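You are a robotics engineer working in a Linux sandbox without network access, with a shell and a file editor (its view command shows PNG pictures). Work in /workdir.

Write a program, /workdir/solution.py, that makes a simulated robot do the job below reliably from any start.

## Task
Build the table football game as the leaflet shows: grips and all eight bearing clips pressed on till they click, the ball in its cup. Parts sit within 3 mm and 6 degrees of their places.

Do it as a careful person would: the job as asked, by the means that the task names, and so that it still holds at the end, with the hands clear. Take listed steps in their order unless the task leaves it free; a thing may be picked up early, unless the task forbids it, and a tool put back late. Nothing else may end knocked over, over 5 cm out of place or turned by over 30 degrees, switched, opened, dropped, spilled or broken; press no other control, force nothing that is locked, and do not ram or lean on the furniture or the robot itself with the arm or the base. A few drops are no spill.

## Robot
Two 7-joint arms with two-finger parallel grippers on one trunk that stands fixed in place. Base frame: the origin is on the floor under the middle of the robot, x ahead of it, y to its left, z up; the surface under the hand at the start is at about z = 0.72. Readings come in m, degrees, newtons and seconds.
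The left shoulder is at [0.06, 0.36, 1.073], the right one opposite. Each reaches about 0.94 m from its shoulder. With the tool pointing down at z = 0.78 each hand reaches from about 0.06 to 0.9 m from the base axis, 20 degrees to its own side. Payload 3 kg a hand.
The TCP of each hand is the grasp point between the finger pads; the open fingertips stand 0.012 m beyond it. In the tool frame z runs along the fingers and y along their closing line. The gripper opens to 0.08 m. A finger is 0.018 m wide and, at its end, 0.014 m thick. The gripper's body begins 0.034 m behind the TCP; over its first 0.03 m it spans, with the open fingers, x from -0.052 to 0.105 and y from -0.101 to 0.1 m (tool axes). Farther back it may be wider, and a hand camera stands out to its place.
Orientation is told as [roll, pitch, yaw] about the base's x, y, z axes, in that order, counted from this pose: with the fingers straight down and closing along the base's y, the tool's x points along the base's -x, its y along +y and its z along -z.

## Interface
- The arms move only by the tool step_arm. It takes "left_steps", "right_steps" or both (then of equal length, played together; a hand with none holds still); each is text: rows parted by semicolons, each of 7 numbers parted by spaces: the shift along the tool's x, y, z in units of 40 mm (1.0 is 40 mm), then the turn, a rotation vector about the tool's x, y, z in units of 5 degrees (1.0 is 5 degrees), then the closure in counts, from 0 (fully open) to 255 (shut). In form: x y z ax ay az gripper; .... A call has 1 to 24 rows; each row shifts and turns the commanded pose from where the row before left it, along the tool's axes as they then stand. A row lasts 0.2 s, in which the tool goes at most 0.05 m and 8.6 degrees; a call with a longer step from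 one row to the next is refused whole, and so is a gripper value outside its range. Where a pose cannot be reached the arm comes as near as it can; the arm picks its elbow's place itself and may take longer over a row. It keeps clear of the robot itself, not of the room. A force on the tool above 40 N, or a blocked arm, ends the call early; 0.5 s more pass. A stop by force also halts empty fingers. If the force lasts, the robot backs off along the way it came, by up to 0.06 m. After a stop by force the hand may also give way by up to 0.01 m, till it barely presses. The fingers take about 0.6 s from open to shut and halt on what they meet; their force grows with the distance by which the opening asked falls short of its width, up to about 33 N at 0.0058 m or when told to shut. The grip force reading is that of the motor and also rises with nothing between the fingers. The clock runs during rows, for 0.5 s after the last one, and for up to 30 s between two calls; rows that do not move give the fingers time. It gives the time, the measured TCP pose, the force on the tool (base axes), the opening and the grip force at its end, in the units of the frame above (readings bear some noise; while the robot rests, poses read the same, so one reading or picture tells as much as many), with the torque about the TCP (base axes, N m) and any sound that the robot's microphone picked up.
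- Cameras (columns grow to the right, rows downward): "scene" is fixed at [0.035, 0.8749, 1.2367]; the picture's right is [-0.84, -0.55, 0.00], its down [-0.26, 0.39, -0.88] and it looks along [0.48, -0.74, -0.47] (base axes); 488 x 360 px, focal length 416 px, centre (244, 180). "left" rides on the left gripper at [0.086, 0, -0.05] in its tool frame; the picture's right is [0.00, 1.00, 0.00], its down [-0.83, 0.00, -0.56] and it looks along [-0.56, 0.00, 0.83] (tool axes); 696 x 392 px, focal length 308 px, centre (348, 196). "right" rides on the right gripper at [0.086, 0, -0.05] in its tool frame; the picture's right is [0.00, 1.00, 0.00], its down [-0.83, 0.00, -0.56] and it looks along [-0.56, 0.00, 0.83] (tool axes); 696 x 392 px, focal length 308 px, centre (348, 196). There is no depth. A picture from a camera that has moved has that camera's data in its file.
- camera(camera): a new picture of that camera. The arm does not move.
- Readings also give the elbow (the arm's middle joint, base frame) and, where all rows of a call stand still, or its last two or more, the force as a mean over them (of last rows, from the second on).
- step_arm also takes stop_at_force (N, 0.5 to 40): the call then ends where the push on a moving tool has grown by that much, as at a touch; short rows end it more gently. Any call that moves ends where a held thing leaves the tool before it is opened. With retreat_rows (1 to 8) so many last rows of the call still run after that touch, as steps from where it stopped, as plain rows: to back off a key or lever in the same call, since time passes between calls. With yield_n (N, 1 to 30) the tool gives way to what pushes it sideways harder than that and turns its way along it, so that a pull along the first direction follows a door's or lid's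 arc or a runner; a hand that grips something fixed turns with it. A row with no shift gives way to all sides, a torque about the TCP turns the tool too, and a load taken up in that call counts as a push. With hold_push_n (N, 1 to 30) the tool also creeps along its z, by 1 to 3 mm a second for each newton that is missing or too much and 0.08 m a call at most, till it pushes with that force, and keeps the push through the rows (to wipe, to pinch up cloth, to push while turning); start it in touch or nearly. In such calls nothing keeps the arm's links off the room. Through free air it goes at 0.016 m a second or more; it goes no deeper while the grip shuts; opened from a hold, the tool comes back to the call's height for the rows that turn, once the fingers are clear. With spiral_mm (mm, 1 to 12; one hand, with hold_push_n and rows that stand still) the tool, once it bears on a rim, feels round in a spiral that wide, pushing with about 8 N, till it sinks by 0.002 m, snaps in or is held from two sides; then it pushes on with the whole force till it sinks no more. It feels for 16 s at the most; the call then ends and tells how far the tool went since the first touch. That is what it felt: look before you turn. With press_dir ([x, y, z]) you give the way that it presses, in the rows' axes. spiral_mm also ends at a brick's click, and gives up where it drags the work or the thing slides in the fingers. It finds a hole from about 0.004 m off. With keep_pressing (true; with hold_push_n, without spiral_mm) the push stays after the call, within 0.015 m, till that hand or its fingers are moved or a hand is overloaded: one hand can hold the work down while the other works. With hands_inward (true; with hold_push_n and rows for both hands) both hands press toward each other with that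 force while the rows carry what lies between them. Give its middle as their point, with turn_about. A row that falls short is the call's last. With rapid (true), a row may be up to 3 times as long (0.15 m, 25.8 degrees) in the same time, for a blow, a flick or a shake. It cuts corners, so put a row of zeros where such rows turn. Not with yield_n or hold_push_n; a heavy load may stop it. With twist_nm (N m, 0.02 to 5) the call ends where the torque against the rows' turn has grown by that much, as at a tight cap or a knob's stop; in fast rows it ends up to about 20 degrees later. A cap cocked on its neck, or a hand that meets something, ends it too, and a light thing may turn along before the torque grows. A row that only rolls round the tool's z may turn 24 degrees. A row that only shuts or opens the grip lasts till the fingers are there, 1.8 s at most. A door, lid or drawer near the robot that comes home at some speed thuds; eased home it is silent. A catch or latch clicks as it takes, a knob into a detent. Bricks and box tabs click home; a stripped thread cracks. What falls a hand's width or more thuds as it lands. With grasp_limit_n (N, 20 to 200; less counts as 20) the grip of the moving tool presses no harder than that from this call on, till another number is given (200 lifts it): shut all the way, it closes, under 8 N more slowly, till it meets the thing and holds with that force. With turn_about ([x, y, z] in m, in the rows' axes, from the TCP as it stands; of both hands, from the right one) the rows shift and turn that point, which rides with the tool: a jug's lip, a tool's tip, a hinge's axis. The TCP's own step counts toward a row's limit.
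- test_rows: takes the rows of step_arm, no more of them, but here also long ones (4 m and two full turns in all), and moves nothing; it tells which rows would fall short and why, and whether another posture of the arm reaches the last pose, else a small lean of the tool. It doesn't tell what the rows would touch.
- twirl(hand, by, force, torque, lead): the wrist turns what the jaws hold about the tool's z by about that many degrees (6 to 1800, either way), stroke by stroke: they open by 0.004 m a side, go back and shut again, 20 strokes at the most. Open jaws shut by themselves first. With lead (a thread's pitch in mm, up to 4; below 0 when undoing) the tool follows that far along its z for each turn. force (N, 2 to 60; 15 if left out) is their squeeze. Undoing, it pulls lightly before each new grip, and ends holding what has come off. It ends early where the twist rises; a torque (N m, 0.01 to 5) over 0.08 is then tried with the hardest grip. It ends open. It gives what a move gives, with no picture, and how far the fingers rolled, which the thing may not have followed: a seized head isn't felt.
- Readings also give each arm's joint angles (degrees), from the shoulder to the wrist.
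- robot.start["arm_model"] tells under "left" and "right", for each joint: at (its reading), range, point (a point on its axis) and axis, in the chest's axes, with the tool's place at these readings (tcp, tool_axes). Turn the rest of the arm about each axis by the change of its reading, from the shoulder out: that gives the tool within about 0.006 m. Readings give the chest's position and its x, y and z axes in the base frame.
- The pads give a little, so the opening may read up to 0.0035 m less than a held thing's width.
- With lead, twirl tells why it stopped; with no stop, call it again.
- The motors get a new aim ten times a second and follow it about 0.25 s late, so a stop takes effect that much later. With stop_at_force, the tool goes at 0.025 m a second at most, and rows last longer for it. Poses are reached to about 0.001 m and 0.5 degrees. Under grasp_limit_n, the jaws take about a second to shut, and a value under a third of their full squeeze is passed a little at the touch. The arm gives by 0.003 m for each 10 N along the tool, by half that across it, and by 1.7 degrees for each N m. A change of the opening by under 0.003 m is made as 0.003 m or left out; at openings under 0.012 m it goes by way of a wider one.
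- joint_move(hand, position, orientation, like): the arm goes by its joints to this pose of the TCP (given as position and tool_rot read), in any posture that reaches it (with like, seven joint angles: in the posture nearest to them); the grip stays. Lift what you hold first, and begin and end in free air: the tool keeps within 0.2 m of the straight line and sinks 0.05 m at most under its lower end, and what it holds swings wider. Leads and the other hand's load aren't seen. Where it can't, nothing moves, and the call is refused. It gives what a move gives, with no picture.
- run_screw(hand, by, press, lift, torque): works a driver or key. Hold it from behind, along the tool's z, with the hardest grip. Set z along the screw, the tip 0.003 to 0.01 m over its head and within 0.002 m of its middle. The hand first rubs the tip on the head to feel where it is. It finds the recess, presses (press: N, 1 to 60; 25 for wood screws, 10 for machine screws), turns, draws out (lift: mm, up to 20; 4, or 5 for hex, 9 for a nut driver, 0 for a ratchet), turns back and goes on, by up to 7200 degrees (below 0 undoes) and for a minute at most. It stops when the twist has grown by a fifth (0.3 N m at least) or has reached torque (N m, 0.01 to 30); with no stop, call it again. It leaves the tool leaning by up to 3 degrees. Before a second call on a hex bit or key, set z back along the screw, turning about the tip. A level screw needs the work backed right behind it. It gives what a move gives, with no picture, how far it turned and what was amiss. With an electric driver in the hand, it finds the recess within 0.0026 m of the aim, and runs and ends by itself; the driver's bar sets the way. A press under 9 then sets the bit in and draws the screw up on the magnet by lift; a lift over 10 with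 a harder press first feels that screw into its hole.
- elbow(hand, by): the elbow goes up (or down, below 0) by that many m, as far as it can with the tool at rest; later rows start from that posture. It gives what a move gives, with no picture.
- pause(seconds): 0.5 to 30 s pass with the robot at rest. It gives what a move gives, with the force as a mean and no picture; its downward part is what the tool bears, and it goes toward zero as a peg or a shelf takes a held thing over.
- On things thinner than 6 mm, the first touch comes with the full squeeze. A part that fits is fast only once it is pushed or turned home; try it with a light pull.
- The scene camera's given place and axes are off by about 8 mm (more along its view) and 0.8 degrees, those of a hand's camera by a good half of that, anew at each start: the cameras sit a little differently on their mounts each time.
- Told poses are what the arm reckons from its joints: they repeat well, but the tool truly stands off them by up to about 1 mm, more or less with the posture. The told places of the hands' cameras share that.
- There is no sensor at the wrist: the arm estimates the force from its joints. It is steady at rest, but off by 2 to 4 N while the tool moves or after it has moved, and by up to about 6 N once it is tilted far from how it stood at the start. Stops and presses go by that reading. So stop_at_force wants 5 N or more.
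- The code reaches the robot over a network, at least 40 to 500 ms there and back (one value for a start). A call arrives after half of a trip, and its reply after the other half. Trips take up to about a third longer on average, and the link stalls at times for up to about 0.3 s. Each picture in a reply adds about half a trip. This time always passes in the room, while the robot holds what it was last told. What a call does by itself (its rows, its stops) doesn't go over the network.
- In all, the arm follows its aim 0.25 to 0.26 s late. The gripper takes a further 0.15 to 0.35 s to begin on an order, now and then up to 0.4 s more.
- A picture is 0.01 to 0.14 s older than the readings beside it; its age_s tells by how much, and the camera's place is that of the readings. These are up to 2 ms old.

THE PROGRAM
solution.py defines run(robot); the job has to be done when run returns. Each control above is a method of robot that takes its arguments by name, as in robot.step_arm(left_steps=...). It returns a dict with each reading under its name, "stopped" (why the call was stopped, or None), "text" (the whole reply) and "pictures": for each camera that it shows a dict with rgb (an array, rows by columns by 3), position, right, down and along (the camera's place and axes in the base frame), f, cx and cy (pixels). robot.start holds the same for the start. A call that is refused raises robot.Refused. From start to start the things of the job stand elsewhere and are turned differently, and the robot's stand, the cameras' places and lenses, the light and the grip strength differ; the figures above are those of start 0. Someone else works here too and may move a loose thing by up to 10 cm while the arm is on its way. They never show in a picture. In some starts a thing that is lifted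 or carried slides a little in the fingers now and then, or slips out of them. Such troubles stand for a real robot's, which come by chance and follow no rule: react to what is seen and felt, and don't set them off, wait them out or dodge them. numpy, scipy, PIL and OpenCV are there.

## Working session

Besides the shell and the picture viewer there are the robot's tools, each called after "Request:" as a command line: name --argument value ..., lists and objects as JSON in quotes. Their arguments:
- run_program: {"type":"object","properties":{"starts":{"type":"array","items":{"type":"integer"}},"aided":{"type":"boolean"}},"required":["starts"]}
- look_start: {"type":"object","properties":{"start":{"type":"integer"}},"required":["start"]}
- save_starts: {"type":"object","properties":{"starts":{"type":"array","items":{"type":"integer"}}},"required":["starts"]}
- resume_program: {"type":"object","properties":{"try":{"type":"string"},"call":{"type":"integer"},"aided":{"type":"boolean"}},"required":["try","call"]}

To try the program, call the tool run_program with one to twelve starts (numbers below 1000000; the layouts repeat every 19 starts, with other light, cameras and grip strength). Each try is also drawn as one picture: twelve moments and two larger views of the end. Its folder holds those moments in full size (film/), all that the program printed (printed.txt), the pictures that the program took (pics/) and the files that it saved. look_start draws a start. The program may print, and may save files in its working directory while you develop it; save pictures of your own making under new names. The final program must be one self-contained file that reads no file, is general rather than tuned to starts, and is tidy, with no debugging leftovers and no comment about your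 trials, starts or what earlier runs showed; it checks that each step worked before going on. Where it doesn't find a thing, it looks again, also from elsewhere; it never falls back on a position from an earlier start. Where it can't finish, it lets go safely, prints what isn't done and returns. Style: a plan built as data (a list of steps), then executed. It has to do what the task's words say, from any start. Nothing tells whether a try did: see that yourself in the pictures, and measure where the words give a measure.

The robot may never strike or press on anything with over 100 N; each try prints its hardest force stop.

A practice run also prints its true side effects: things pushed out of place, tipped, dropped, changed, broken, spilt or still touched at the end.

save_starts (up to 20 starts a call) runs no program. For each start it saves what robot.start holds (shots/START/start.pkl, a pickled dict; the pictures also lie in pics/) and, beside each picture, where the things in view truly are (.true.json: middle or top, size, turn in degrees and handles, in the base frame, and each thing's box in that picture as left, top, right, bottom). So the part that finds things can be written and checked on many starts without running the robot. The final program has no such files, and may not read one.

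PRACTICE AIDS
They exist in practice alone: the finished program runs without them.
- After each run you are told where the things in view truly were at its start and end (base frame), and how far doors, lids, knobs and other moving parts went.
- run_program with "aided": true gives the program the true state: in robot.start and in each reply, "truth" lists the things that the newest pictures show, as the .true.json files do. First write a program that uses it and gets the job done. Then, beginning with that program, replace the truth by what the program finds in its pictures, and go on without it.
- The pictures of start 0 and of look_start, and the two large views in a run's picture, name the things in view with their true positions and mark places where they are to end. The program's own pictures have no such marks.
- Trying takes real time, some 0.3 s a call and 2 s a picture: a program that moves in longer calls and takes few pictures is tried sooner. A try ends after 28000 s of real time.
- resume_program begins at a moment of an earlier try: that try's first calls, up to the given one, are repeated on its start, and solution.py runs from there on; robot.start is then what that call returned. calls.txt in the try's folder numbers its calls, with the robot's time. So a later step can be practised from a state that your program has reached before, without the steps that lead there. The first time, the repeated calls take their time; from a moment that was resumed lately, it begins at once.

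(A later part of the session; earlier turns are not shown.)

```bash
cd /workdir; cat dev/parts/e_*.py dev/parts/f_*.py
```

```text
# ---------------------------------------------------------------- arms

CAMERA = shift(0.0855, 0, -0.0505) @ turn("y", -34.1) @ turn("z", 90)
PAD = 3 * MM


def gazing(target, distance, yaw, slant):
    """The tool pose at which the hand camera looks at a point, slant degrees off the vertical."""
    camera = tool((0, 0, 0), yaw, 34.1 - slant) @ CAMERA
    return tool(target - distance * camera[:3, 2] - camera[:3, 3], yaw, 34.1 - slant)


class Chain:
    """The kinematics of one arm; all methods work on stacks of postures (radians)."""

    SEEDS = np.radians([[a, -20 if a else 0, -a, 130, -a, 50, wrist] for a in (0, 60, -60) for wrist in (-160, -45, 70)])

    def __init__(self, arm_model, chest):
        self.zero, self.limits = np.radians(arm_model["at"]), np.radians(arm_model["range"]).T
        self.axes, self.points = np.array(arm_model["axis"]), np.array(arm_model["point"]) + chest
        self.axes /= np.linalg.norm(self.axes, axis=1, keepdims=True)
        self.tool = pose(np.array(arm_model["tcp"]) + chest,
                         Rotation.from_matrix(np.transpose(arm_model["tool_axes"])).as_matrix())

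    def forward(self, Q):
        """The tool's poses, and the joints' axes and points."""
        T, axes, points = np.tile(np.eye(4), (len(Q), 1, 1)), [], []
        for axis, point, angles in zip(self.axes, self.points, (Q - self.zero).T):
            axes.append(T[:, :3, :3] @ axis)
            points.append(T[:, :3, :3] @ point + T[:, :3, 3])
            T[:, :3, :3] = T[:, :3, :3] @ Rotation.from_rotvec(np.outer(angles, axis)).as_matrix()
            T[:, :3, 3] = points[-1] - T[:, :3, :3] @ point
        return T @ self.tool, np.stack(axes, 1), np.stack(points, 1)

    def strain(self, Q):
        """How twisted and how near their limits the joints are, and the slope of that."""
        low, high = np.maximum(0, 1 - (Q - self.limits[0]) / 0.4), np.maximum(0, 1 - (self.limits[1] - Q) / 0.4)
        weights = np.array([0.1, 0, 0.25, 0, 0.25, 0, 0])
        return (weights * Q ** 2 + 4 * (low ** 3 + high ** 3)).sum(1), 2 * weights * Q + 30 * (high ** 2 - low ** 2)

    def settle(self, goals, Q, rounds=35):
        """Postures near Q that reach the goals, and their strain (infinite where they fall short)."""
        for left in range(rounds, 0, -1):
            T, axes, points = self.forward(Q)
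            turns = Rotation.from_matrix(goals[:, :3, :3] @ T[:, :3, :3].transpose(0, 2, 1)).as_rotvec()
            miss = np.c_[goals[:, :3, 3] - T[:, :3, 3], 0.3 * turns][..., None]
            Jt = np.concatenate([np.cross(axes, T[:, None, :3, 3] - points), 0.3 * axes], 2)
            J = Jt.transpose(0, 2, 1)
            ease = -np.clip(0.08 * self.strain(Q)[1], -0.2, 0.2)[..., None] * (left > 5)
            step = (Jt @ np.linalg.solve(J @ Jt + 1e-5 * np.eye(6), miss - J @ ease) + ease)[..., 0]
            step /= np.maximum(1, np.abs(step).max(1, keepdims=True) / 0.4)
            Q = np.clip(Q + step, self.limits[0] + 0.03, self.limits[1] - 0.03)
        return Q, np.where(np.linalg.norm(miss, axis=(1, 2)) < 0.002, self.strain(Q)[0], np.inf)

    def solve(self, goals):
        """The least strained posture for each goal."""
        count = len(self.SEEDS)
        Q, strain = self.settle(np.repeat(goals, count, 0), np.tile(self.SEEDS, (len(goals), 1)))
        best = strain.reshape(-1, count).argmin(1) + count * np.arange(len(goals))
        return Q[best], strain[best]


def filled(solids, spacing):
    """Points all through four-sided solids."""
    points = []
    for solid in solids:
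        corners = solid.points[[0, 1, 3, 2, 4, 5, 7, 6]].reshape(2, 2, 2, 3)
        for axis in range(3):
            count = int(np.linalg.norm(np.diff(corners, axis=axis), axis=-1).max() / spacing) + 2
            corners = np.linspace(corners.take(0, axis), corners.take(1, axis), count, axis=axis)
        points.append(corners.reshape(-1, 3))
    return np.vstack(points)


BODY = filled([Solid(rectangle(-20, 20, -101, 101, -34), rectangle(-32, 32, -104, 104, -115), "white"),
               box(-53, -28, -17, 17, -83, -44, "black"), box(75, 113, -16, 16, -85, -49, "black"),
               box(25, 75, -6, 6, -105, -72, "black")], 0.012)
BODY = np.vstack([BODY, filled([box(-60, 60, -75, 75, -230, -115, "white")], 0.04)])


@cache
def finger_points(opening_mm):
    inner = opening_mm / 2
    return filled([solid for y in (-1, 1) for solid in (
        box(-9, 9, y * inner, y * (inner + 14.5), -5, 12, "black"),
        Solid(rectangle(-9, 9, y * (inner + 8), y * (inner + 14.5), -5),
              rectangle(-11, 11, y * (inner + 12), y * (inner + 26), -24), "white"))], 0.004)


class Relief:
    """The height of whatever stands on the table, on a 1 mm grid. Far from the known ground, something is assumed to."""

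    CORNER, SIZE = np.array([0.0, -1.0]), (1400, 2000)

    def __init__(self, scene, ground=None):
        self.heights, self.grown = np.full(self.SIZE, TABLE, np.float32), {}
        if ground is not None:
            self.heights += 0.08
            cv2.polylines(self.heights, [self.hull(ground)], True, TABLE, 220)
            cv2.fillConvexPoly(self.heights, self.hull(ground), TABLE)
        bodies = [at(T, solid.points) for shape, T in scene for solid in shape.solids]
        for points in sorted(bodies, key=lambda points: points[:, 2].max()):
            cv2.fillConvexPoly(self.heights, self.hull(points), float(points[:, 2].max()))

    def hull(self, points):
        return cv2.convexHull(np.round((points[:, :2] - self.CORNER)[:, ::-1] / MM).astype(np.int32))

    def free_spots(self, ground, near, count=24):
        """Points of the known ground with much room around them and not far from a point."""
        room, headroom = (cv2.distanceTransform((self.heights < TABLE + height).astype(np.uint8), cv2.DIST_L2, 3)[::10, ::10]
                          for height in (0.002, 0.03))
        inside = cv2.fillConvexPoly(np.zeros(self.SIZE, np.uint8), self.hull(ground), 1)[::10, ::10]
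        places = np.moveaxis(np.indices(room.shape), 0, -1) * 0.01 + self.CORNER
        merit = np.minimum(room, 55) / 12 + np.minimum(headroom, 125) / 25 - np.linalg.norm(places - near[:2], axis=2) / 0.12
        merit[(room < 36) | (cv2.erode(inside, np.ones((3, 3))) == 0)] = -np.inf
        spots = []
        while len(spots) < count and merit.max() > -np.inf:
            spots.append(places[np.unravel_index(merit.argmax(), merit.shape)])
            merit[np.linalg.norm(places - spots[-1], axis=2) < 0.045] = -np.inf
        return spots

    def clearance(self, poses, points, margin_mm):
        """For each pose, how high the points stay over the relief widened by the margin."""
        if margin_mm not in self.grown:
            self.grown[margin_mm] = cv2.dilate(self.heights, np.ones((2 * margin_mm + 1,) * 2))
        placed = points @ poses[:, :3, :3].transpose(0, 2, 1) + poses[:, None, :3, 3]
        cells = np.clip(((placed[..., :2] - self.CORNER) / MM + 0.5).astype(int), 0, np.subtract(self.SIZE, 1))
        return (placed[..., 2] - self.grown[margin_mm][cells[..., 0], cells[..., 1]]).min(1)

    def crowding(self, poses, openings):
        """0 where the hand has ample room, more where it has little, infinite where it would touch."""
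        cost, openings = np.zeros(len(poses)), np.round(np.divide(openings, MM))
        for opening, (finger_margin, body_margin, price) in product(np.unique(openings), ((1, 5, np.inf), (3, 9, 1.0), (6, 16, 0.3))):
            free = np.flatnonzero(np.isfinite(cost) & (openings == opening))
            touches = ((self.clearance(poses[free], finger_points(opening), finger_margin) < 1.5 * MM)
                       | (self.clearance(poses[free], BODY, body_margin) < (body_margin - 1) * MM))
            cost[free[touches]] += price
        return cost


class Hand:
    """One arm with its gripper and camera. aim is the pose that it was last told, T the measured one."""

    def __init__(self, robot, readings, side):
        self.robot, self.readings, self.side = robot, readings, side
        self.chain = Chain(readings["arm_model"][side], readings["chest position"])
        self.mount_error, self.closure = np.eye(4), 0
        self.aim, self.held = self.T, None
        self.parked = self.clicked = False

    def read(self, name):
        return np.array(self.readings[f"{self.side}_{name}"])

    @property
    def T(self):
        return pose(self.read("position")) @ turn("xyz", *self.read("tool_rot")) @ DOWN

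    @property
    def opening(self):
        return float(self.read("grip_width"))

    @property
    def force(self):
        return self.read("contact_force")

    def load(self):
        """The held part, as a scene."""
        return [(self.held.shape, self.T @ self.held.T)] if self.held else []

    def call(self, control, **arguments):
        try:
            reply = getattr(self.robot, control)(**arguments)
        except self.robot.Refused as refusal:
            raise Trouble(f"{control} was refused: {refusal}") from refusal
        self.readings.update(reply)
        self.clicked |= any(sound in str(reply.get("heard")) for sound in ("snap", "click"))
        return reply

    def path(self, goals, stride=0.04, swing=7.0):
        """Poses that lead straight through the goals, at most stride (m) and swing (degrees) apart."""
        poses = []
        for start, goal in zip([self.aim, *goals], goals):
            distance, angle = gap(start, goal)
            count = int(max(distance / stride, angle / swing)) + 1
            poses += [start @ nudge(twist(inv(start) @ goal) * k / count) for k in range(1, count + 1)]
        return poses

    def play(self, poses, **options):
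        """Runs one row for each pose, in several calls if they are many; gives the last reply."""
        for first in range(0, len(poses), 24):
            way = [self.aim, *poses[first:first + 24]]
            rows = [twist(inv(a) @ b) / np.repeat([0.04, 5 * DEG], 3) for a, b in zip(way, way[1:])]
            text = "; ".join(" ".join(f"{value:.5f}" for value in row) + f" {self.closure}" for row in rows)
            reply = self.call("step_arm", **{f"{self.side}_steps": text}, **options)
            self.aim = way[-1]
            if reply["stopped"]:
                fine, here = [a @ nudge(twist(inv(a) @ b) * k) for a, b in zip(way, way[1:]) for k in np.linspace(0, 1, 200)], self.T
                self.aim = min(fine, key=lambda T: np.linalg.norm(T[:3, 3] - here[:3, 3]))
                break
        return reply

    def move(self, *goals, stride=0.04, settle=False):
        """Through free air."""
        self.parked = False
        reply = self.play(self.path(goals, stride) + [goals[-1]] * (2 if settle else 0))
        distance, angle = gap(self.T, goals[-1])
        if reply["stopped"] or distance > 0.012 or angle > 4:
            raise Trouble(f"the {self.side} hand fell short by {distance / MM:.0f} mm ({reply['stopped']})")

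    def feel(self, goal, stride=0.02, force=6):
        """Slowly toward a goal; tells whether a touch ended it."""
        self.parked = False
        return bool(self.play(self.path([goal], stride), stop_at_force=force)["stopped"])

    def set_opening(self, opening, now=True):
        self.closure = int(np.clip(round(255 * (1 - opening / 0.08)), 0, 255))
        if now:
            self.play([self.aim])

    def swing_to(self, goal, posture):
        """By the joints, in the given posture."""
        self.parked = False
        orientation = Rotation.from_matrix((goal @ DOWN)[:3, :3]).as_euler("xyz", degrees=True)
        reply = self.call("joint_move", hand=self.side, position=goal[:3, 3].tolist(),
                          orientation=orientation.tolist(), like=np.degrees(posture).tolist())
        self.aim = self.T if reply["stopped"] else goal
        if reply["stopped"]:
            raise Trouble(f"the {self.side} arm was stopped: {reply['stopped']}")

    def view(self, picture=None):
        picture = picture or self.call("camera", camera=self.side)["pictures"][self.side]
        return View(picture, self.mount_error, [(fingers_model(self.opening), self.T)])


# ---------------------------------------------------------------- grasps and seats

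PITCHES = (0, 12, 24, 35, -10, -20)
BORE = 26


@dataclass(frozen=True)
class Step:
    """action names a method of the Builder; rod is a key of SLOTS; wall is +1 for the wall with the cup."""
    action: str
    kind: str = ""
    team: str = ""
    rod: tuple = ()
    wall: int = 0

    def __str__(self):
        place = f" on the {self.rod[1]} {self.rod[0]} rod" if self.rod else ""
        place += {0: "", 1: " at the cup's wall", -1: " at the wall without the cup"}[self.wall]
        return " ".join(filter(None, (self.action.replace("_", " "), self.team, self.kind))) + place


@dataclass(eq=False)
class Grasp:
    """T is the tool's pose in the part's axes; shutting the fingers turns the part by skew degrees."""
    T: np.ndarray
    width: float
    opening: float
    cost: float
    skew: float

    @property
    def shut(self):
        return turn("z", -self.skew) @ self.T


def grasp_at(point, yaw, pitch, width, play=12, roll=0, skew=0, cost=0.0):
    """The pads' middle lies at a point (mm) of the part; pitch above 0 raises the camera."""
    T = tool(np.multiply(point, MM), yaw + skew, pitch) @ turn("x", roll) @ shift(z=-PAD)
    return Grasp(T, width * MM, min(80, width + play) * MM, cost + (abs(pitch) + abs(roll) + abs(skew)) / 25, skew)


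def pad_reach(pitch):
    """How far (mm) the pads' lowest corner lies under their middle."""
    return 9 * (np.cos(pitch * DEG) + abs(np.sin(pitch * DEG)))


@cache
def building_grasps(kind):
    """The grasps with which a part can be built in."""
    ways = list(product((0, 180), PITCHES))
    if kind == "goal":
        return [grasp_at((x, 0, z), yaw, pitch, 57.6, cost=cost) for yaw, pitch in ways
                for x, z, cost in ((-7.5, 39, 0), (-8, 44, 0.3), (-8, 48, 0.7), (-11, 47, 0.9))]
    if kind == "clip":
        return [grasp_at((0, 0, pad_reach(pitch) + 4), yaw, pitch, 18.8) for yaw, pitch in ways]
    if kind == "grip":
        return [grasp_at((0, 2, pad_reach(pitch) - 6.5), yaw + 90, pitch, 20) for yaw, pitch in ways]
    if kind == "ball":
        return [grasp_at((0, 0, pad_reach(pitch) - 3), yaw, pitch, 20, 14)
                for yaw, pitch in product(range(0, 360, 30), (0, 20))]
    return [grasp_at((0, 22 if kind == "keeper" else 9, 2), yaw, 0, 6, 16, roll)
            for yaw, roll in product((90, -90), (0, 12, -12, 24, -24))]


@cache
def moving_grasps(kind, team):
    """Grasps from all round, also askew, off the middle and shallow, which serve to put a part elsewhere."""
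    points = model(kind, team).points / MM
    size, low, grasps = np.ptp(points, axis=0), points[:, 2].min(), []
    off_middle = (0, 3, -3) if kind == "ball" else (0, 7, -7)
    for yaw, skew, pitch, aside, up in product(range(0, 360, 90), (0, 11, -11, 22, -22, 33, -33, 45),
                                               (0, 10, 20, 30, 42, -15), off_middle, (0, 5)):
        width, length = size[:2] if yaw % 180 else size[1::-1]
        play = width * (np.cos(skew * DEG) - 1) + length * abs(np.sin(skew * DEG)) + 10
        point = at(turn("z", yaw + skew), (aside, 0, low + max(pad_reach(pitch) + 3.5, size[2] - 7.5) + up))
        grasps.append(grasp_at(point, yaw, pitch, width, play, skew=skew, cost=0.5 * (width > length) + (abs(aside) + up) / 8))
    return grasps


def rod_seat(kind, team):
    return shift(SLOTS[kind, team] * MM, 0, ROD_LEVEL * MM) @ turn("z", 0 if team == "blue" else 180)


def seats(step):
    """The poses, in the frame's axes, to which a step's part may be brought, with a cost for each."""
    if step.kind == "goal":
        return [(turn("z", 0 if step.team == "red" else 180) @ shift(-152.5 * MM, 0, 12.7 * MM), 0)]
    if step.kind == "clip":
        return [(shift(SLOTS[step.rod] * MM, step.wall * WALL * MM, 66.6 * MM) @ turn("z", yaw), 0) for yaw in (0, 180)]
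    if step.kind == "grip":
        return [(rod_seat(*step.rod) @ shift(y=(BARE_END + 28 - BORE - slide) * MM), slide / 10) for slide in (0, 14)]
    if step.kind == "ball":
        return [(shift(0, WALL * MM, 90 * MM) @ turn("z", yaw), 0) for yaw in range(0, 360, 45)]
    return [(rod_seat(step.kind, step.team), 0)]


def lead_in(kind):
    """Where a part begins its way in, from its seat."""
    return shift(y=(BORE + 6) * MM) if kind == "grip" else np.eye(4)
```

```bash
cd /workdir; cat dev/parts/g_*.py dev/parts/h_*.py
```

```text
# ---------------------------------------------------------------- the table and what is on it

LOOSE = {"goal", "grip", "clip", "ring", "ball"}
STOCK = {("goal", "red"): 1, ("goal", "blue"): 1, ("grip", "red"): 2, ("grip", "blue"): 2, ("clip", ""): 8,
         ("ball", ""): 1, **dict.fromkeys(SLOTS, 1)}
SAFE_LEVEL = TABLE + 0.095


class Workshop:
    """Keeps track of everything on the table and moves the hands over it."""

    def __init__(self, robot):
        self.readings = dict(robot.start)
        self.hands = [Hand(robot, self.readings, side) for side in SIDES]
        self.frame = None
        self.built = {}      # step: its part, in the frame's axes
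        self.things = []
        self.ground = None   # points that are known to lie on the table
        self.last_trip = (self.hands[0], self.hands[0].T)
        self.bad_trips = []

    def game(self, T=None):
        T = self.frame.T if T is None else T
        return [(self.frame.shape, T)] + [(part.shape, T @ part.T) for part in self.built.values()]

    def scene(self, without=None):
        return scene_of(thing for thing in self.things if thing is not without) + (self.game() if self.frame else [])

    def relief(self, without=None):
        ground = self.ground if without is None else np.vstack([self.ground, without.middle])
        return Relief(self.scene(without), ground)

    def other(self, hand):
        return self.hands[1 - self.hands.index(hand)]

    def hand_for(self, point):
        return self.hands[int(point[1] < 0)]

    # ---- moving

    def effort(self, hand, poses, room, lift=0.13):
        """room plus what it costs the arm to reach poses from above; infinite where it cannot."""
        across = -SIDES[hand.side] * poses[:, 1, 3]
        cost = room + np.where(across < 0.34, 6 * np.maximum(across - 0.1, 0), np.inf)
        for bad_hand, bad in self.bad_trips:
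            alike = (poses[:, :3, :3] * bad[:3, :3]).sum((1, 2)) > 2.7
            cost += 1.5 * (bad_hand is hand) * alike * (np.linalg.norm(poses[:, :2, 3] - bad[:2, 3], axis=1) < 0.03)
        free = np.isfinite(cost)
        if free.any():
            postures, strain = hand.chain.solve(poses[free])
            cost[free] += np.maximum(strain, hand.chain.settle(raised(poses[free], lift), postures, 12)[1])
        return cost

    @staticmethod
    def bulk(hand):
        return np.vstack([BODY, finger_points(80)] + ([at(hand.held.T, hand.held.shape.points)] if hand.held else []))

    def hover(self, hand, goal):
        """The pose over a goal at which the hand and its load pass over everything but the leaflet."""
        return raised(goal, max(0.03, SAFE_LEVEL - at(goal, self.bulk(hand))[:, 2].min()))

    def travel(self, hand, goal, alone=True):
        """Up, over by the joints, and down to the goal."""
        if alone and not self.other(hand).parked:
            self.park(self.other(hand))
        self.last_trip = hand, goal
        relief, here, points = self.relief(), hand.aim, self.bulk(hand)
        distance, angle = gap(here, goal)
        if distance < 0.04 and angle < 20 and relief.clearance(np.array([here, goal]), points, 10).min() > 0:
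            hand.move(goal, settle=True)
            return
        postures = np.vstack([np.radians(hand.read("joint angles")), hand.chain.solve(goal[None])[0]])
        for level in np.arange(TABLE + 0.15, TABLE + 0.45, 0.025):
            ends = np.array([raised(T, max(0, level - T[2, 3])) for T in (here, goal)])
            (start, end), strain = hand.chain.settle(ends, postures, 15)
            path = hand.chain.forward(np.linspace(start, end, 30))[0]
            if np.isfinite(strain[1]) and relief.clearance(path, points, 15).min() > 0.025:
                break
        else:
            raise Trouble(f"there is no clear way for the {hand.side} hand")
        if ends[0][2, 3] > here[2, 3] + 0.003:
            hand.move(ends[0])
        hand.swing_to(ends[1], end)
        hand.move(goal, settle=True)

    def park(self, hand):
        self.travel(hand, tool((0.4, SIDES[hand.side] * 0.54, 1.04)), alone=False)
        hand.parked = True

    def look_at(self, hand, target, distance, yaws, slants):
        """A picture of a point from the handiest of some directions, or None if there is none."""
        ways = list(product(yaws, slants))
        poses = np.array([gazing(np.array(target), distance, *way) for way in ways])
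        clear = self.relief().clearance(poses, self.bulk(hand), 20) > 0.03
        cost = self.effort(hand, poses, np.where(clear, 0.08 * np.arange(len(ways)), np.inf), lift=0)
        if cost.min() > 6:
            return None
        if not hand.held:
            hand.set_opening(0.08, now=False)
        self.travel(hand, poses[cost.argmin()])
        return hand.view()

    # ---- looking

    def survey(self):
        """Finds the frame, calibrates both cameras on it and lists what lies on the table."""
        views = {hand: [hand.view(self.readings["pictures"][hand.side])] for hand in self.hands}
        places = [T for T in (find_frame(seen[0]) for seen in views.values()) if T is not None]
        self.frame = Thing("frame", "", places[0]) if places else None
        self.things = [find_leaflet([seen[0] for seen in views.values()], self.scene())]
        if not places:
            self.find_frame_again(self.hands[0])
        overviews = []
        for hand in self.hands:
            side = SIDES[hand.side]
            views[hand] += self.calibrate(hand)
            for ahead, slants in ((-0.04, (8, 16, 24)), (0.22, (24, 32, 40))):
                target = (self.frame.T[0, 3] + ahead, side * 0.36, TABLE)
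                overviews.append(self.look_at(hand, target, 0.41, (0, side * 15), slants))
            views[hand][0].T = views[hand][0].told @ hand.mount_error
        overviews, witnesses = [view for view in overviews if view], sum(views.values(), [])
        self.things = find_things(overviews, self.game(), {"rack"}, witnesses)
        self.things.append(find_leaflet(overviews + witnesses, self.scene()))
        self.note(find_things(overviews, self.scene(), LOOSE, witnesses))
        self.search(lambda: all(len(self.stock(*name, 0.7)) >= count for name, count in STOCK.items()), rounds=1)

    def calibrate(self, hand):
        side = SIDES[hand.side]
        for _ in range(3):
            middle = self.frame.T[:3, 3]
            views = [self.look_at(hand, middle, distance, [side * yaw for yaw in yaws], slants) for distance, yaws, slants in (
                (0.27, (40, 25), (36, 45, 28)), (0.34, (0, -20), (5, 15, 25)),
                (0.27, (-85, -70), (25, 15, 35)), (0.3, (-160, -145), (10, 0, 20)))]
            views = [view for view in views if view]
            mount_error, T, worst = calibrate(views, self.frame.T)
            log('calibrated', hand.side, len(views), twist(mount_error) * 1000, T[:3, 3], heading(T), worst)  # DBG
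            if len(views) > 2 and worst < 8:
                hand.mount_error, self.frame.T = mount_error, T
                return views
            self.find_frame_again(hand)
        raise Trouble(f"the {hand.side} camera could not be calibrated")

    def note(self, things):
        """Adds newly found things, leaving out what lies beside the work place."""
        racks = [thing.T[1, 3] for thing in self.things if thing.kind == "rack"]
        middle = np.mean(racks) if len(racks) == 2 else self.frame.T[1, 3]
        self.things += [thing for thing in things if abs(thing.T[1, 3] - middle) < 0.58 and 0.24 < thing.T[0, 3] < 1.0]
        log('noted', ' '.join(f'{t.team[:1]}{t.kind}:{t.score:.2f}@{t.T[0,3]*1000:.0f},{t.T[1,3]*1000:.0f}' for t in things if t in self.things))  # DBG
        sure = [self.frame] + [thing for thing in self.things if thing.kind == "rack" or (thing.kind in LOOSE and thing.score > 0.75)]
        self.ground = np.vstack([at(thing.T, thing.shape.points) for thing in sure] + ([] if self.ground is None else [self.ground]))

    def stock(self, kind, team, least=0.5):
        return [thing for thing in self.things if (thing.kind, thing.team) == (kind, team) and thing.score > least]

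    def search(self, enough, rounds=2):
        """Looks the table over, part by part and from changing sides, till there is enough."""
        ahead, aside = self.frame.T[:2, 3]
        for turn_by, x, y, side in product((0, 60)[:rounds], (0, -0.2, 0.2), (0.2, 0.42), (1, -1)):
            if enough():
                return
            self.look_again((ahead + x, aside + side * y), turn_by)

    def look_again(self, point, turn_by=0):
        """Brings the list of things up to date around a point."""
        hand = self.hand_for(point)
        side = SIDES[hand.side]
        views = [self.look_at(hand, (*point[:2], TABLE), 0.3, [side * (yaw + turn_by) for yaw in yaws], (15, 25, 5, 35, 45))
                 for yaws in ((-90, -70, -110), (0, 20, -20))]
        views = [view for view in views if view]
        for view in views:  # DBG
            show(view, self.scene(), 'again')  # DBG
        results = [self.fit_frame(view) for view in views]
        if any(result.count > 300 and result.score < 0.5 for result in results):
            self.find_frame_again(hand)
        for thing in [thing for thing in self.things if thing.kind != "leaflet"]:
            if confirm(thing, views, self.scene(thing)) < 0.4:
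                log('gone', thing.kind, thing.T[:3, 3], thing.score)  # DBG
                self.things.remove(thing)
        self.things += find_things(views, self.scene(), {"rack"})
        self.note(find_things(views, self.scene(), LOOSE))

    def find_frame_again(self, hand):
        side = SIDES[hand.side]
        x, y = self.frame.T[:2, 3] if self.frame else (0.55, 0)
        for target, yaws in (((x, y), (-60, -90, -30, 0)), ((x, y), (0, 30)), ((0.45, 0), (-30, 0)), ((0.7, 0), (-90, -120))):
            view = self.look_at(hand, (*target, TABLE), 0.38, [side * yaw for yaw in yaws], (15, 25, 34))
            T = view and find_frame(view, self.built.values())
            if T is not None:
                self.frame = Thing("frame", "", T)
                log('frame found again', T[:3, 3], heading(T))  # DBG
                return
        raise Trouble("the frame is not to be seen")

    def fit_frame(self, view, load=()):
        others = [*scene_of(self.things), *self.game()[1:], *load]
        return fit(view, self.frame.shape, self.frame.T, spread(3, 1, 0.15, 1.5), (12, 8, 5, 3, 2, 2), others)

    def measure_frame(self, hand, view):
        """The frame's pose as a close view has it, or None if the frame was not where it had been."""
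        result = self.fit_frame(view, hand.load())
        if result.count < 350:
            facing = heading(hand.aim @ DOWN)
            target = (self.frame.T[:3, 3] + [*hand.aim[:2, 3], TABLE + 0.1]) / 2
            view = self.look_at(hand, target, 0.24, facing + np.array([0, 30, -30, 180]), (30, 20, 40, 10)) or view
            result = self.fit_frame(view, hand.load())
        log('frame', f'{result.score:.2f}', result.count, twist(inv(self.frame.T) @ result.T) * 1000)  # DBG
        show(view, self.game(result.T) + hand.load(), 'frame')  # DBG
        if result.score < 0.6 or result.count < 200:
            self.find_frame_again(hand)
            return None
        self.frame.T = levelled(result.T)
        return result.T

    def inspect(self, thing, view):
        """Measures a loose thing in a close view; tells whether it is there and is what it was taken for."""
        others = self.scene(thing)
        before = thing.T  # DBG

        def rough(shape, yaw):
            return fit(view, shape, thing.T @ turn("z", yaw), spread(xy=4, yaw=10), (12, 8, 5, 3, 2), others)

        best = rough(thing.shape, 0)
        if best.score < 0.8 and thing.kind in LOOSE:
            best = max(best, *(rough(thing.shape, yaw) for yaw in (20, -20, 45, -45, 90)), key=lambda result: result.score)
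        if thing.kind == "clip" and rough(model("ring"), 0).score > best.score:
            thing.kind = "ring"
        thing.T, thing.score = best.T, 0
        confirm(thing, [view], others)
        log('inspect', thing.kind, f'{thing.score:.2f}', f'{thing.lead:.0f}', twist(inv(before) @ thing.T) * 1000)  # DBG
        show(view, [(thing.shape, thing.T)], thing.kind)  # DBG
        return thing.score > 0.55


# ---------------------------------------------------------------- taking and setting down

@dataclass
class Way:
    """How a part gets into its seat."""
    cost: float
    hand: Hand
    grasp: Grasp
    seat: np.ndarray = None


@dataclass(eq=False)
class Load(Thing):
    """A held part; T is in the tool's axes, seen is T as the camera had it, home is where it was taken."""
    grasp: Grasp = None
    seen: np.ndarray = None
    home: np.ndarray = None


class Handler(Workshop):
    """Chooses grasps, takes parts and puts them elsewhere."""

    def to_come(self):
        """The goals, rods and grips as they will stand in the frame."""
        steps = [step for rod in SLOTS for step in (Step("", *rod), Step("", "grip", rod[1], rod), Step("", "goal", rod[1]))]
        return [(model(step.kind, step.team), self.frame.T @ seats(step)[0][0]) for step in steps]

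    def ways_in(self, step):
        """For each hand and grasp with which it can be done, the best way to seat a step's part."""
        hands, relief, ways = self.hands, self.relief(), {}
        pairs = list(product(building_grasps(step.kind), seats(step)))
        ends, starts = (np.array([self.frame.T @ seat @ lead for _, (seat, _) in pairs]) for lead in (np.eye(4), lead_in(step.kind)))
        grasps, openings = np.array([grasp.T for grasp, _ in pairs]), [grasp.opening for grasp, _ in pairs]
        room = np.maximum(relief.crowding(ends @ grasps, openings), relief.crowding(starts @ grasps, openings))
        if step.kind == "grip":
            hands = [self.hand_for(ends[0, :3, 3] - self.frame.T[:3, 3])]
            around = Relief(scene_of(self.things)).clearance(starts, model("grip", step.team).points, 4)
            room += np.where(around > 0.002, 0, 5)
        for hand in hands:
            for (grasp, (seat, extra)), cost in zip(pairs, self.effort(hand, starts @ grasps, room)):
                if cost + extra < ways.get((hand, grasp), Way(np.inf, hand, grasp)).cost:
                    ways[hand, grasp] = Way(cost + extra, hand, grasp, seat)
        if not ways:
            raise Trouble(f"no hand can reach the place of the {step.kind}")
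        return list(ways.values())

    def pick_costs(self, places, ways, relief):
        """The cost of each way (columns) for a part at each of the places (rows)."""
        costs = np.zeros((len(places), len(ways)))
        for hand in self.hands:
            own = [k for k, way in enumerate(ways) if way.hand is hand]
            if own:
                poses = np.array([T @ ways[k].grasp.T for T in places for k in own])
                room = relief.crowding(poses, [ways[k].grasp.opening for k in own] * len(places))
                costs[:, own] = self.effort(hand, poses, room).reshape(len(places), -1)
        return costs + [way.cost + way.grasp.cost for way in ways]

    def best_way(self, thing, ways, relief):
        costs = self.pick_costs([thing.T], ways, relief)[0]
        return ways[costs.argmin()] if np.isfinite(costs.min()) else None

    def any_ways(self, grasps):
        return [Way(0, hand, grasp) for hand, grasp in product(self.hands, grasps)]

    def fetch(self, step):
        """Takes a part for a step, after moving it to a better spot if need be; gives its way in."""
        for _ in range(8):
            self.search(lambda: self.stock(step.kind, step.team))
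            seat, ways = (self.frame.T @ seats(step)[0][0])[:3, 3], self.ways_in(step)
            stock = sorted(self.stock(step.kind, step.team),
                           key=lambda thing: np.linalg.norm(thing.middle - seat) + 3 * max(0, 0.75 - thing.score))
            if not stock:
                raise Trouble(f"no {step.kind} is to be seen")
            for thing in stock:
                way = self.best_way(thing, ways, self.relief(thing))
                if way and self.take(way.hand, thing, way.grasp):
                    return way
                if way:
                    break
            else:
                if not any(self.relay(thing, ways) for thing in stock):
                    raise Trouble(f"there is no room to take the {step.kind}")
        raise Trouble(f"the {step.kind} could not be taken")

    def take(self, hand, thing, grasp):
        """Takes a thing; gives False, with the list of things put right, if it does not lie as expected."""
        kind, expected = thing.kind, thing.T
        log('take', hand.side, thing.team, thing.kind, thing.T[:3, 3], 'grasp', grasp.T[:3, 3] * 1000, grasp.cost, grasp.skew)  # DBG
        hand.set_opening(0.08, now=False)
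        self.travel(hand, self.hover(hand, thing.T @ grasp.T))
        if not self.inspect(thing, hand.view()):
            self.things.remove(thing)
            self.look_again(expected[:3, 3])
            return False
        distance, angle = gap(expected, thing.T)
        if distance > 0.008 or angle > 12 or thing.kind != kind:
            return False
        goal = thing.T @ grasp.T
        hand.set_opening(grasp.opening, now=False)
        hand.move(self.hover(hand, goal))
        if hand.feel(goal, force=7):
            raise Trouble(f"the hand met something on its way to the {thing.kind}")
        hand.set_opening(0)
        if hand.opening < grasp.width - 0.003 or hand.opening > grasp.width + (0.02 if grasp.skew else 0.002):
            raise Trouble(f"the fingers did not shut on the {thing.kind} as they should")
        T = inv(grasp.shut)
        T[[0, 2], 3] = (inv(hand.T) @ thing.T)[[0, 2], 3]
        self.things.remove(thing)
        hand.held = Load(thing.kind, thing.team, T, thing.score, thing.lead, grasp, T, thing.T)
        view = hand.view()
        hand.held.seen = self.fit_load(hand, view)
        if kind == "grip":
            hand.held.lead += 2 * bore_evidence(view, hand.T @ hand.held.seen, [])
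            log('bore', thing.lead, hand.held.lead)  # DBG
            if hand.held.lead < 0:
                self.things.append(self.let_go(hand))
                confirm(self.things[-1], [], [])
                return False
        hand.move(self.hover(hand, goal))
        return True

    def fit_load(self, hand, view):
        """The held part's pose in the tool's axes; between the pads it can only slide down and tip."""
        load = hand.held
        pivot = pose(at(hand.T, (0, 0, PAD))) @ turn("z", heading(hand.T @ DOWN))
        freedom = np.array([0.1 * MM, 0.5 * MM, 2 * MM, 1e-6, (2 if load.kind in ("grip", *MEN) else 0.01) * DEG, 1e-6])
        results = [fit(view, load.shape, raised(hand.T @ load.seen, -slide * MM), freedom, (6, 4, 3, 2), self.scene(), pivot)
                   for slide in (0, -2, 2, 4.5, 7)]
        result = max(results, key=lambda result: result.score)
        log('load', load.kind, [round(float(r.score), 2) for r in results], result.count, f'w{hand.opening * 1000:.1f}', twist(inv(pivot) @ result.T @ inv(hand.T @ load.seen) @ pivot)[[1, 2, 4]] * [1000, 1000, 57.3], truth(hand, hand.T @ load.T))  # DBG
        show(view, [(load.shape, result.T)], 'load')  # DBG
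        return inv(hand.T) @ result.T if result.score > 0.3 else load.seen

    def check_load(self, hand, view):
        """Makes sure that the part is still held, and follows it if it has slid in the fingers."""
        load = hand.held
        if hand.opening < load.grasp.width - 0.003:
            raise Trouble(f"the {load.kind} has slipped out")
        seen = self.fit_load(hand, view)
        distance, angle = gap(load.seen, seen)
        if distance > 0.5 * MM or angle > 1:
            load.T, load.seen = seen @ inv(load.seen) @ load.T, seen

    def let_go(self, hand):
        """Opens the fingers and lifts the hand clear; gives the part where it was left."""
        load, T = hand.held, hand.T @ hand.held.T
        hand.set_opening(load.grasp.opening)
        hand.held = None
        hand.move(self.hover(hand, hand.aim), settle=True)
        return Thing(load.kind, load.team, T, load.score, load.lead)

    def relay(self, thing, ways):
        """Sets about moving a part to a free spot from which one of the ways is open; False if there is no room for that."""
        if thing.kind not in LOOSE:
            return False
        grasps, relief = moving_grasps(thing.kind, thing.team), self.relief(thing)
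        room = relief.crowding(thing.T @ [grasp.T for grasp in grasps], [grasp.opening for grasp in grasps])
        picks = self.any_ways([grasps[k] for k in np.argsort(room + [grasp.cost for grasp in grasps])[:100]])
        costs = self.pick_costs([thing.T], picks, relief)[0]
        for hand in sorted(self.hands, key=lambda hand: hand is not self.hand_for(thing.middle)):
            for grasp in [picks[k].grasp for k in costs.argsort() if picks[k].hand is hand and np.isfinite(costs[k])][:2]:
                place = self.choose_spot(hand, thing, grasp, ways)
                if place is not None:
                    if self.take(hand, thing, grasp):
                        self.set_down(hand, place)
                    return True
        return False

    def choose_spot(self, hand, thing, grasp, ways):
        """The best free place for a part that is held by a grasp, or None."""
        relief = Relief(self.scene(thing) + self.to_come(), self.ground)
        rest = shift(z=TABLE - thing.shape.points[:, 2].min())
        spots = relief.free_spots(self.ground, at(hand.T, (0, 0, 0)) if thing is hand.held else thing.middle)
        places = np.array([shift(*spot) @ rest @ turn("z", yaw) for spot in spots for yaw in range(0, 360, 45)]).reshape(-1, 4, 4)
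        puts = places @ grasp.shut
        costs = self.effort(hand, puts, relief.crowding(puts, grasp.opening) + 0.01 * np.arange(len(places)))
        open_places = [k for k in costs.argsort() if np.isfinite(costs[k])]
        ways = sorted(ways, key=lambda way: way.cost + way.grasp.cost)[:6]
        for first in range(0, len(open_places), 24):
            some = open_places[first:first + 24]
            totals = costs[some] + self.pick_costs(places[some], ways, relief).min(1)
            if np.isfinite(totals.min()):
                return places[some[totals.argmin()]]
        return None

    def set_down(self, hand, place):
        goal = place @ inv(hand.held.T)
        log('set down', hand.held.kind, place[:3, 3], heading(place))  # DBG
        self.travel(hand, self.hover(hand, goal))
        if hand.feel(raised(goal, 0.012)):
            raise Trouble(f"something is in the way of the {hand.held.kind}")
        hand.feel(raised(goal, -0.002), 0.003)
        thing = self.let_go(hand)
        thing.T = place
        self.things.append(thing)
        self.inspect(thing, hand.view())
```

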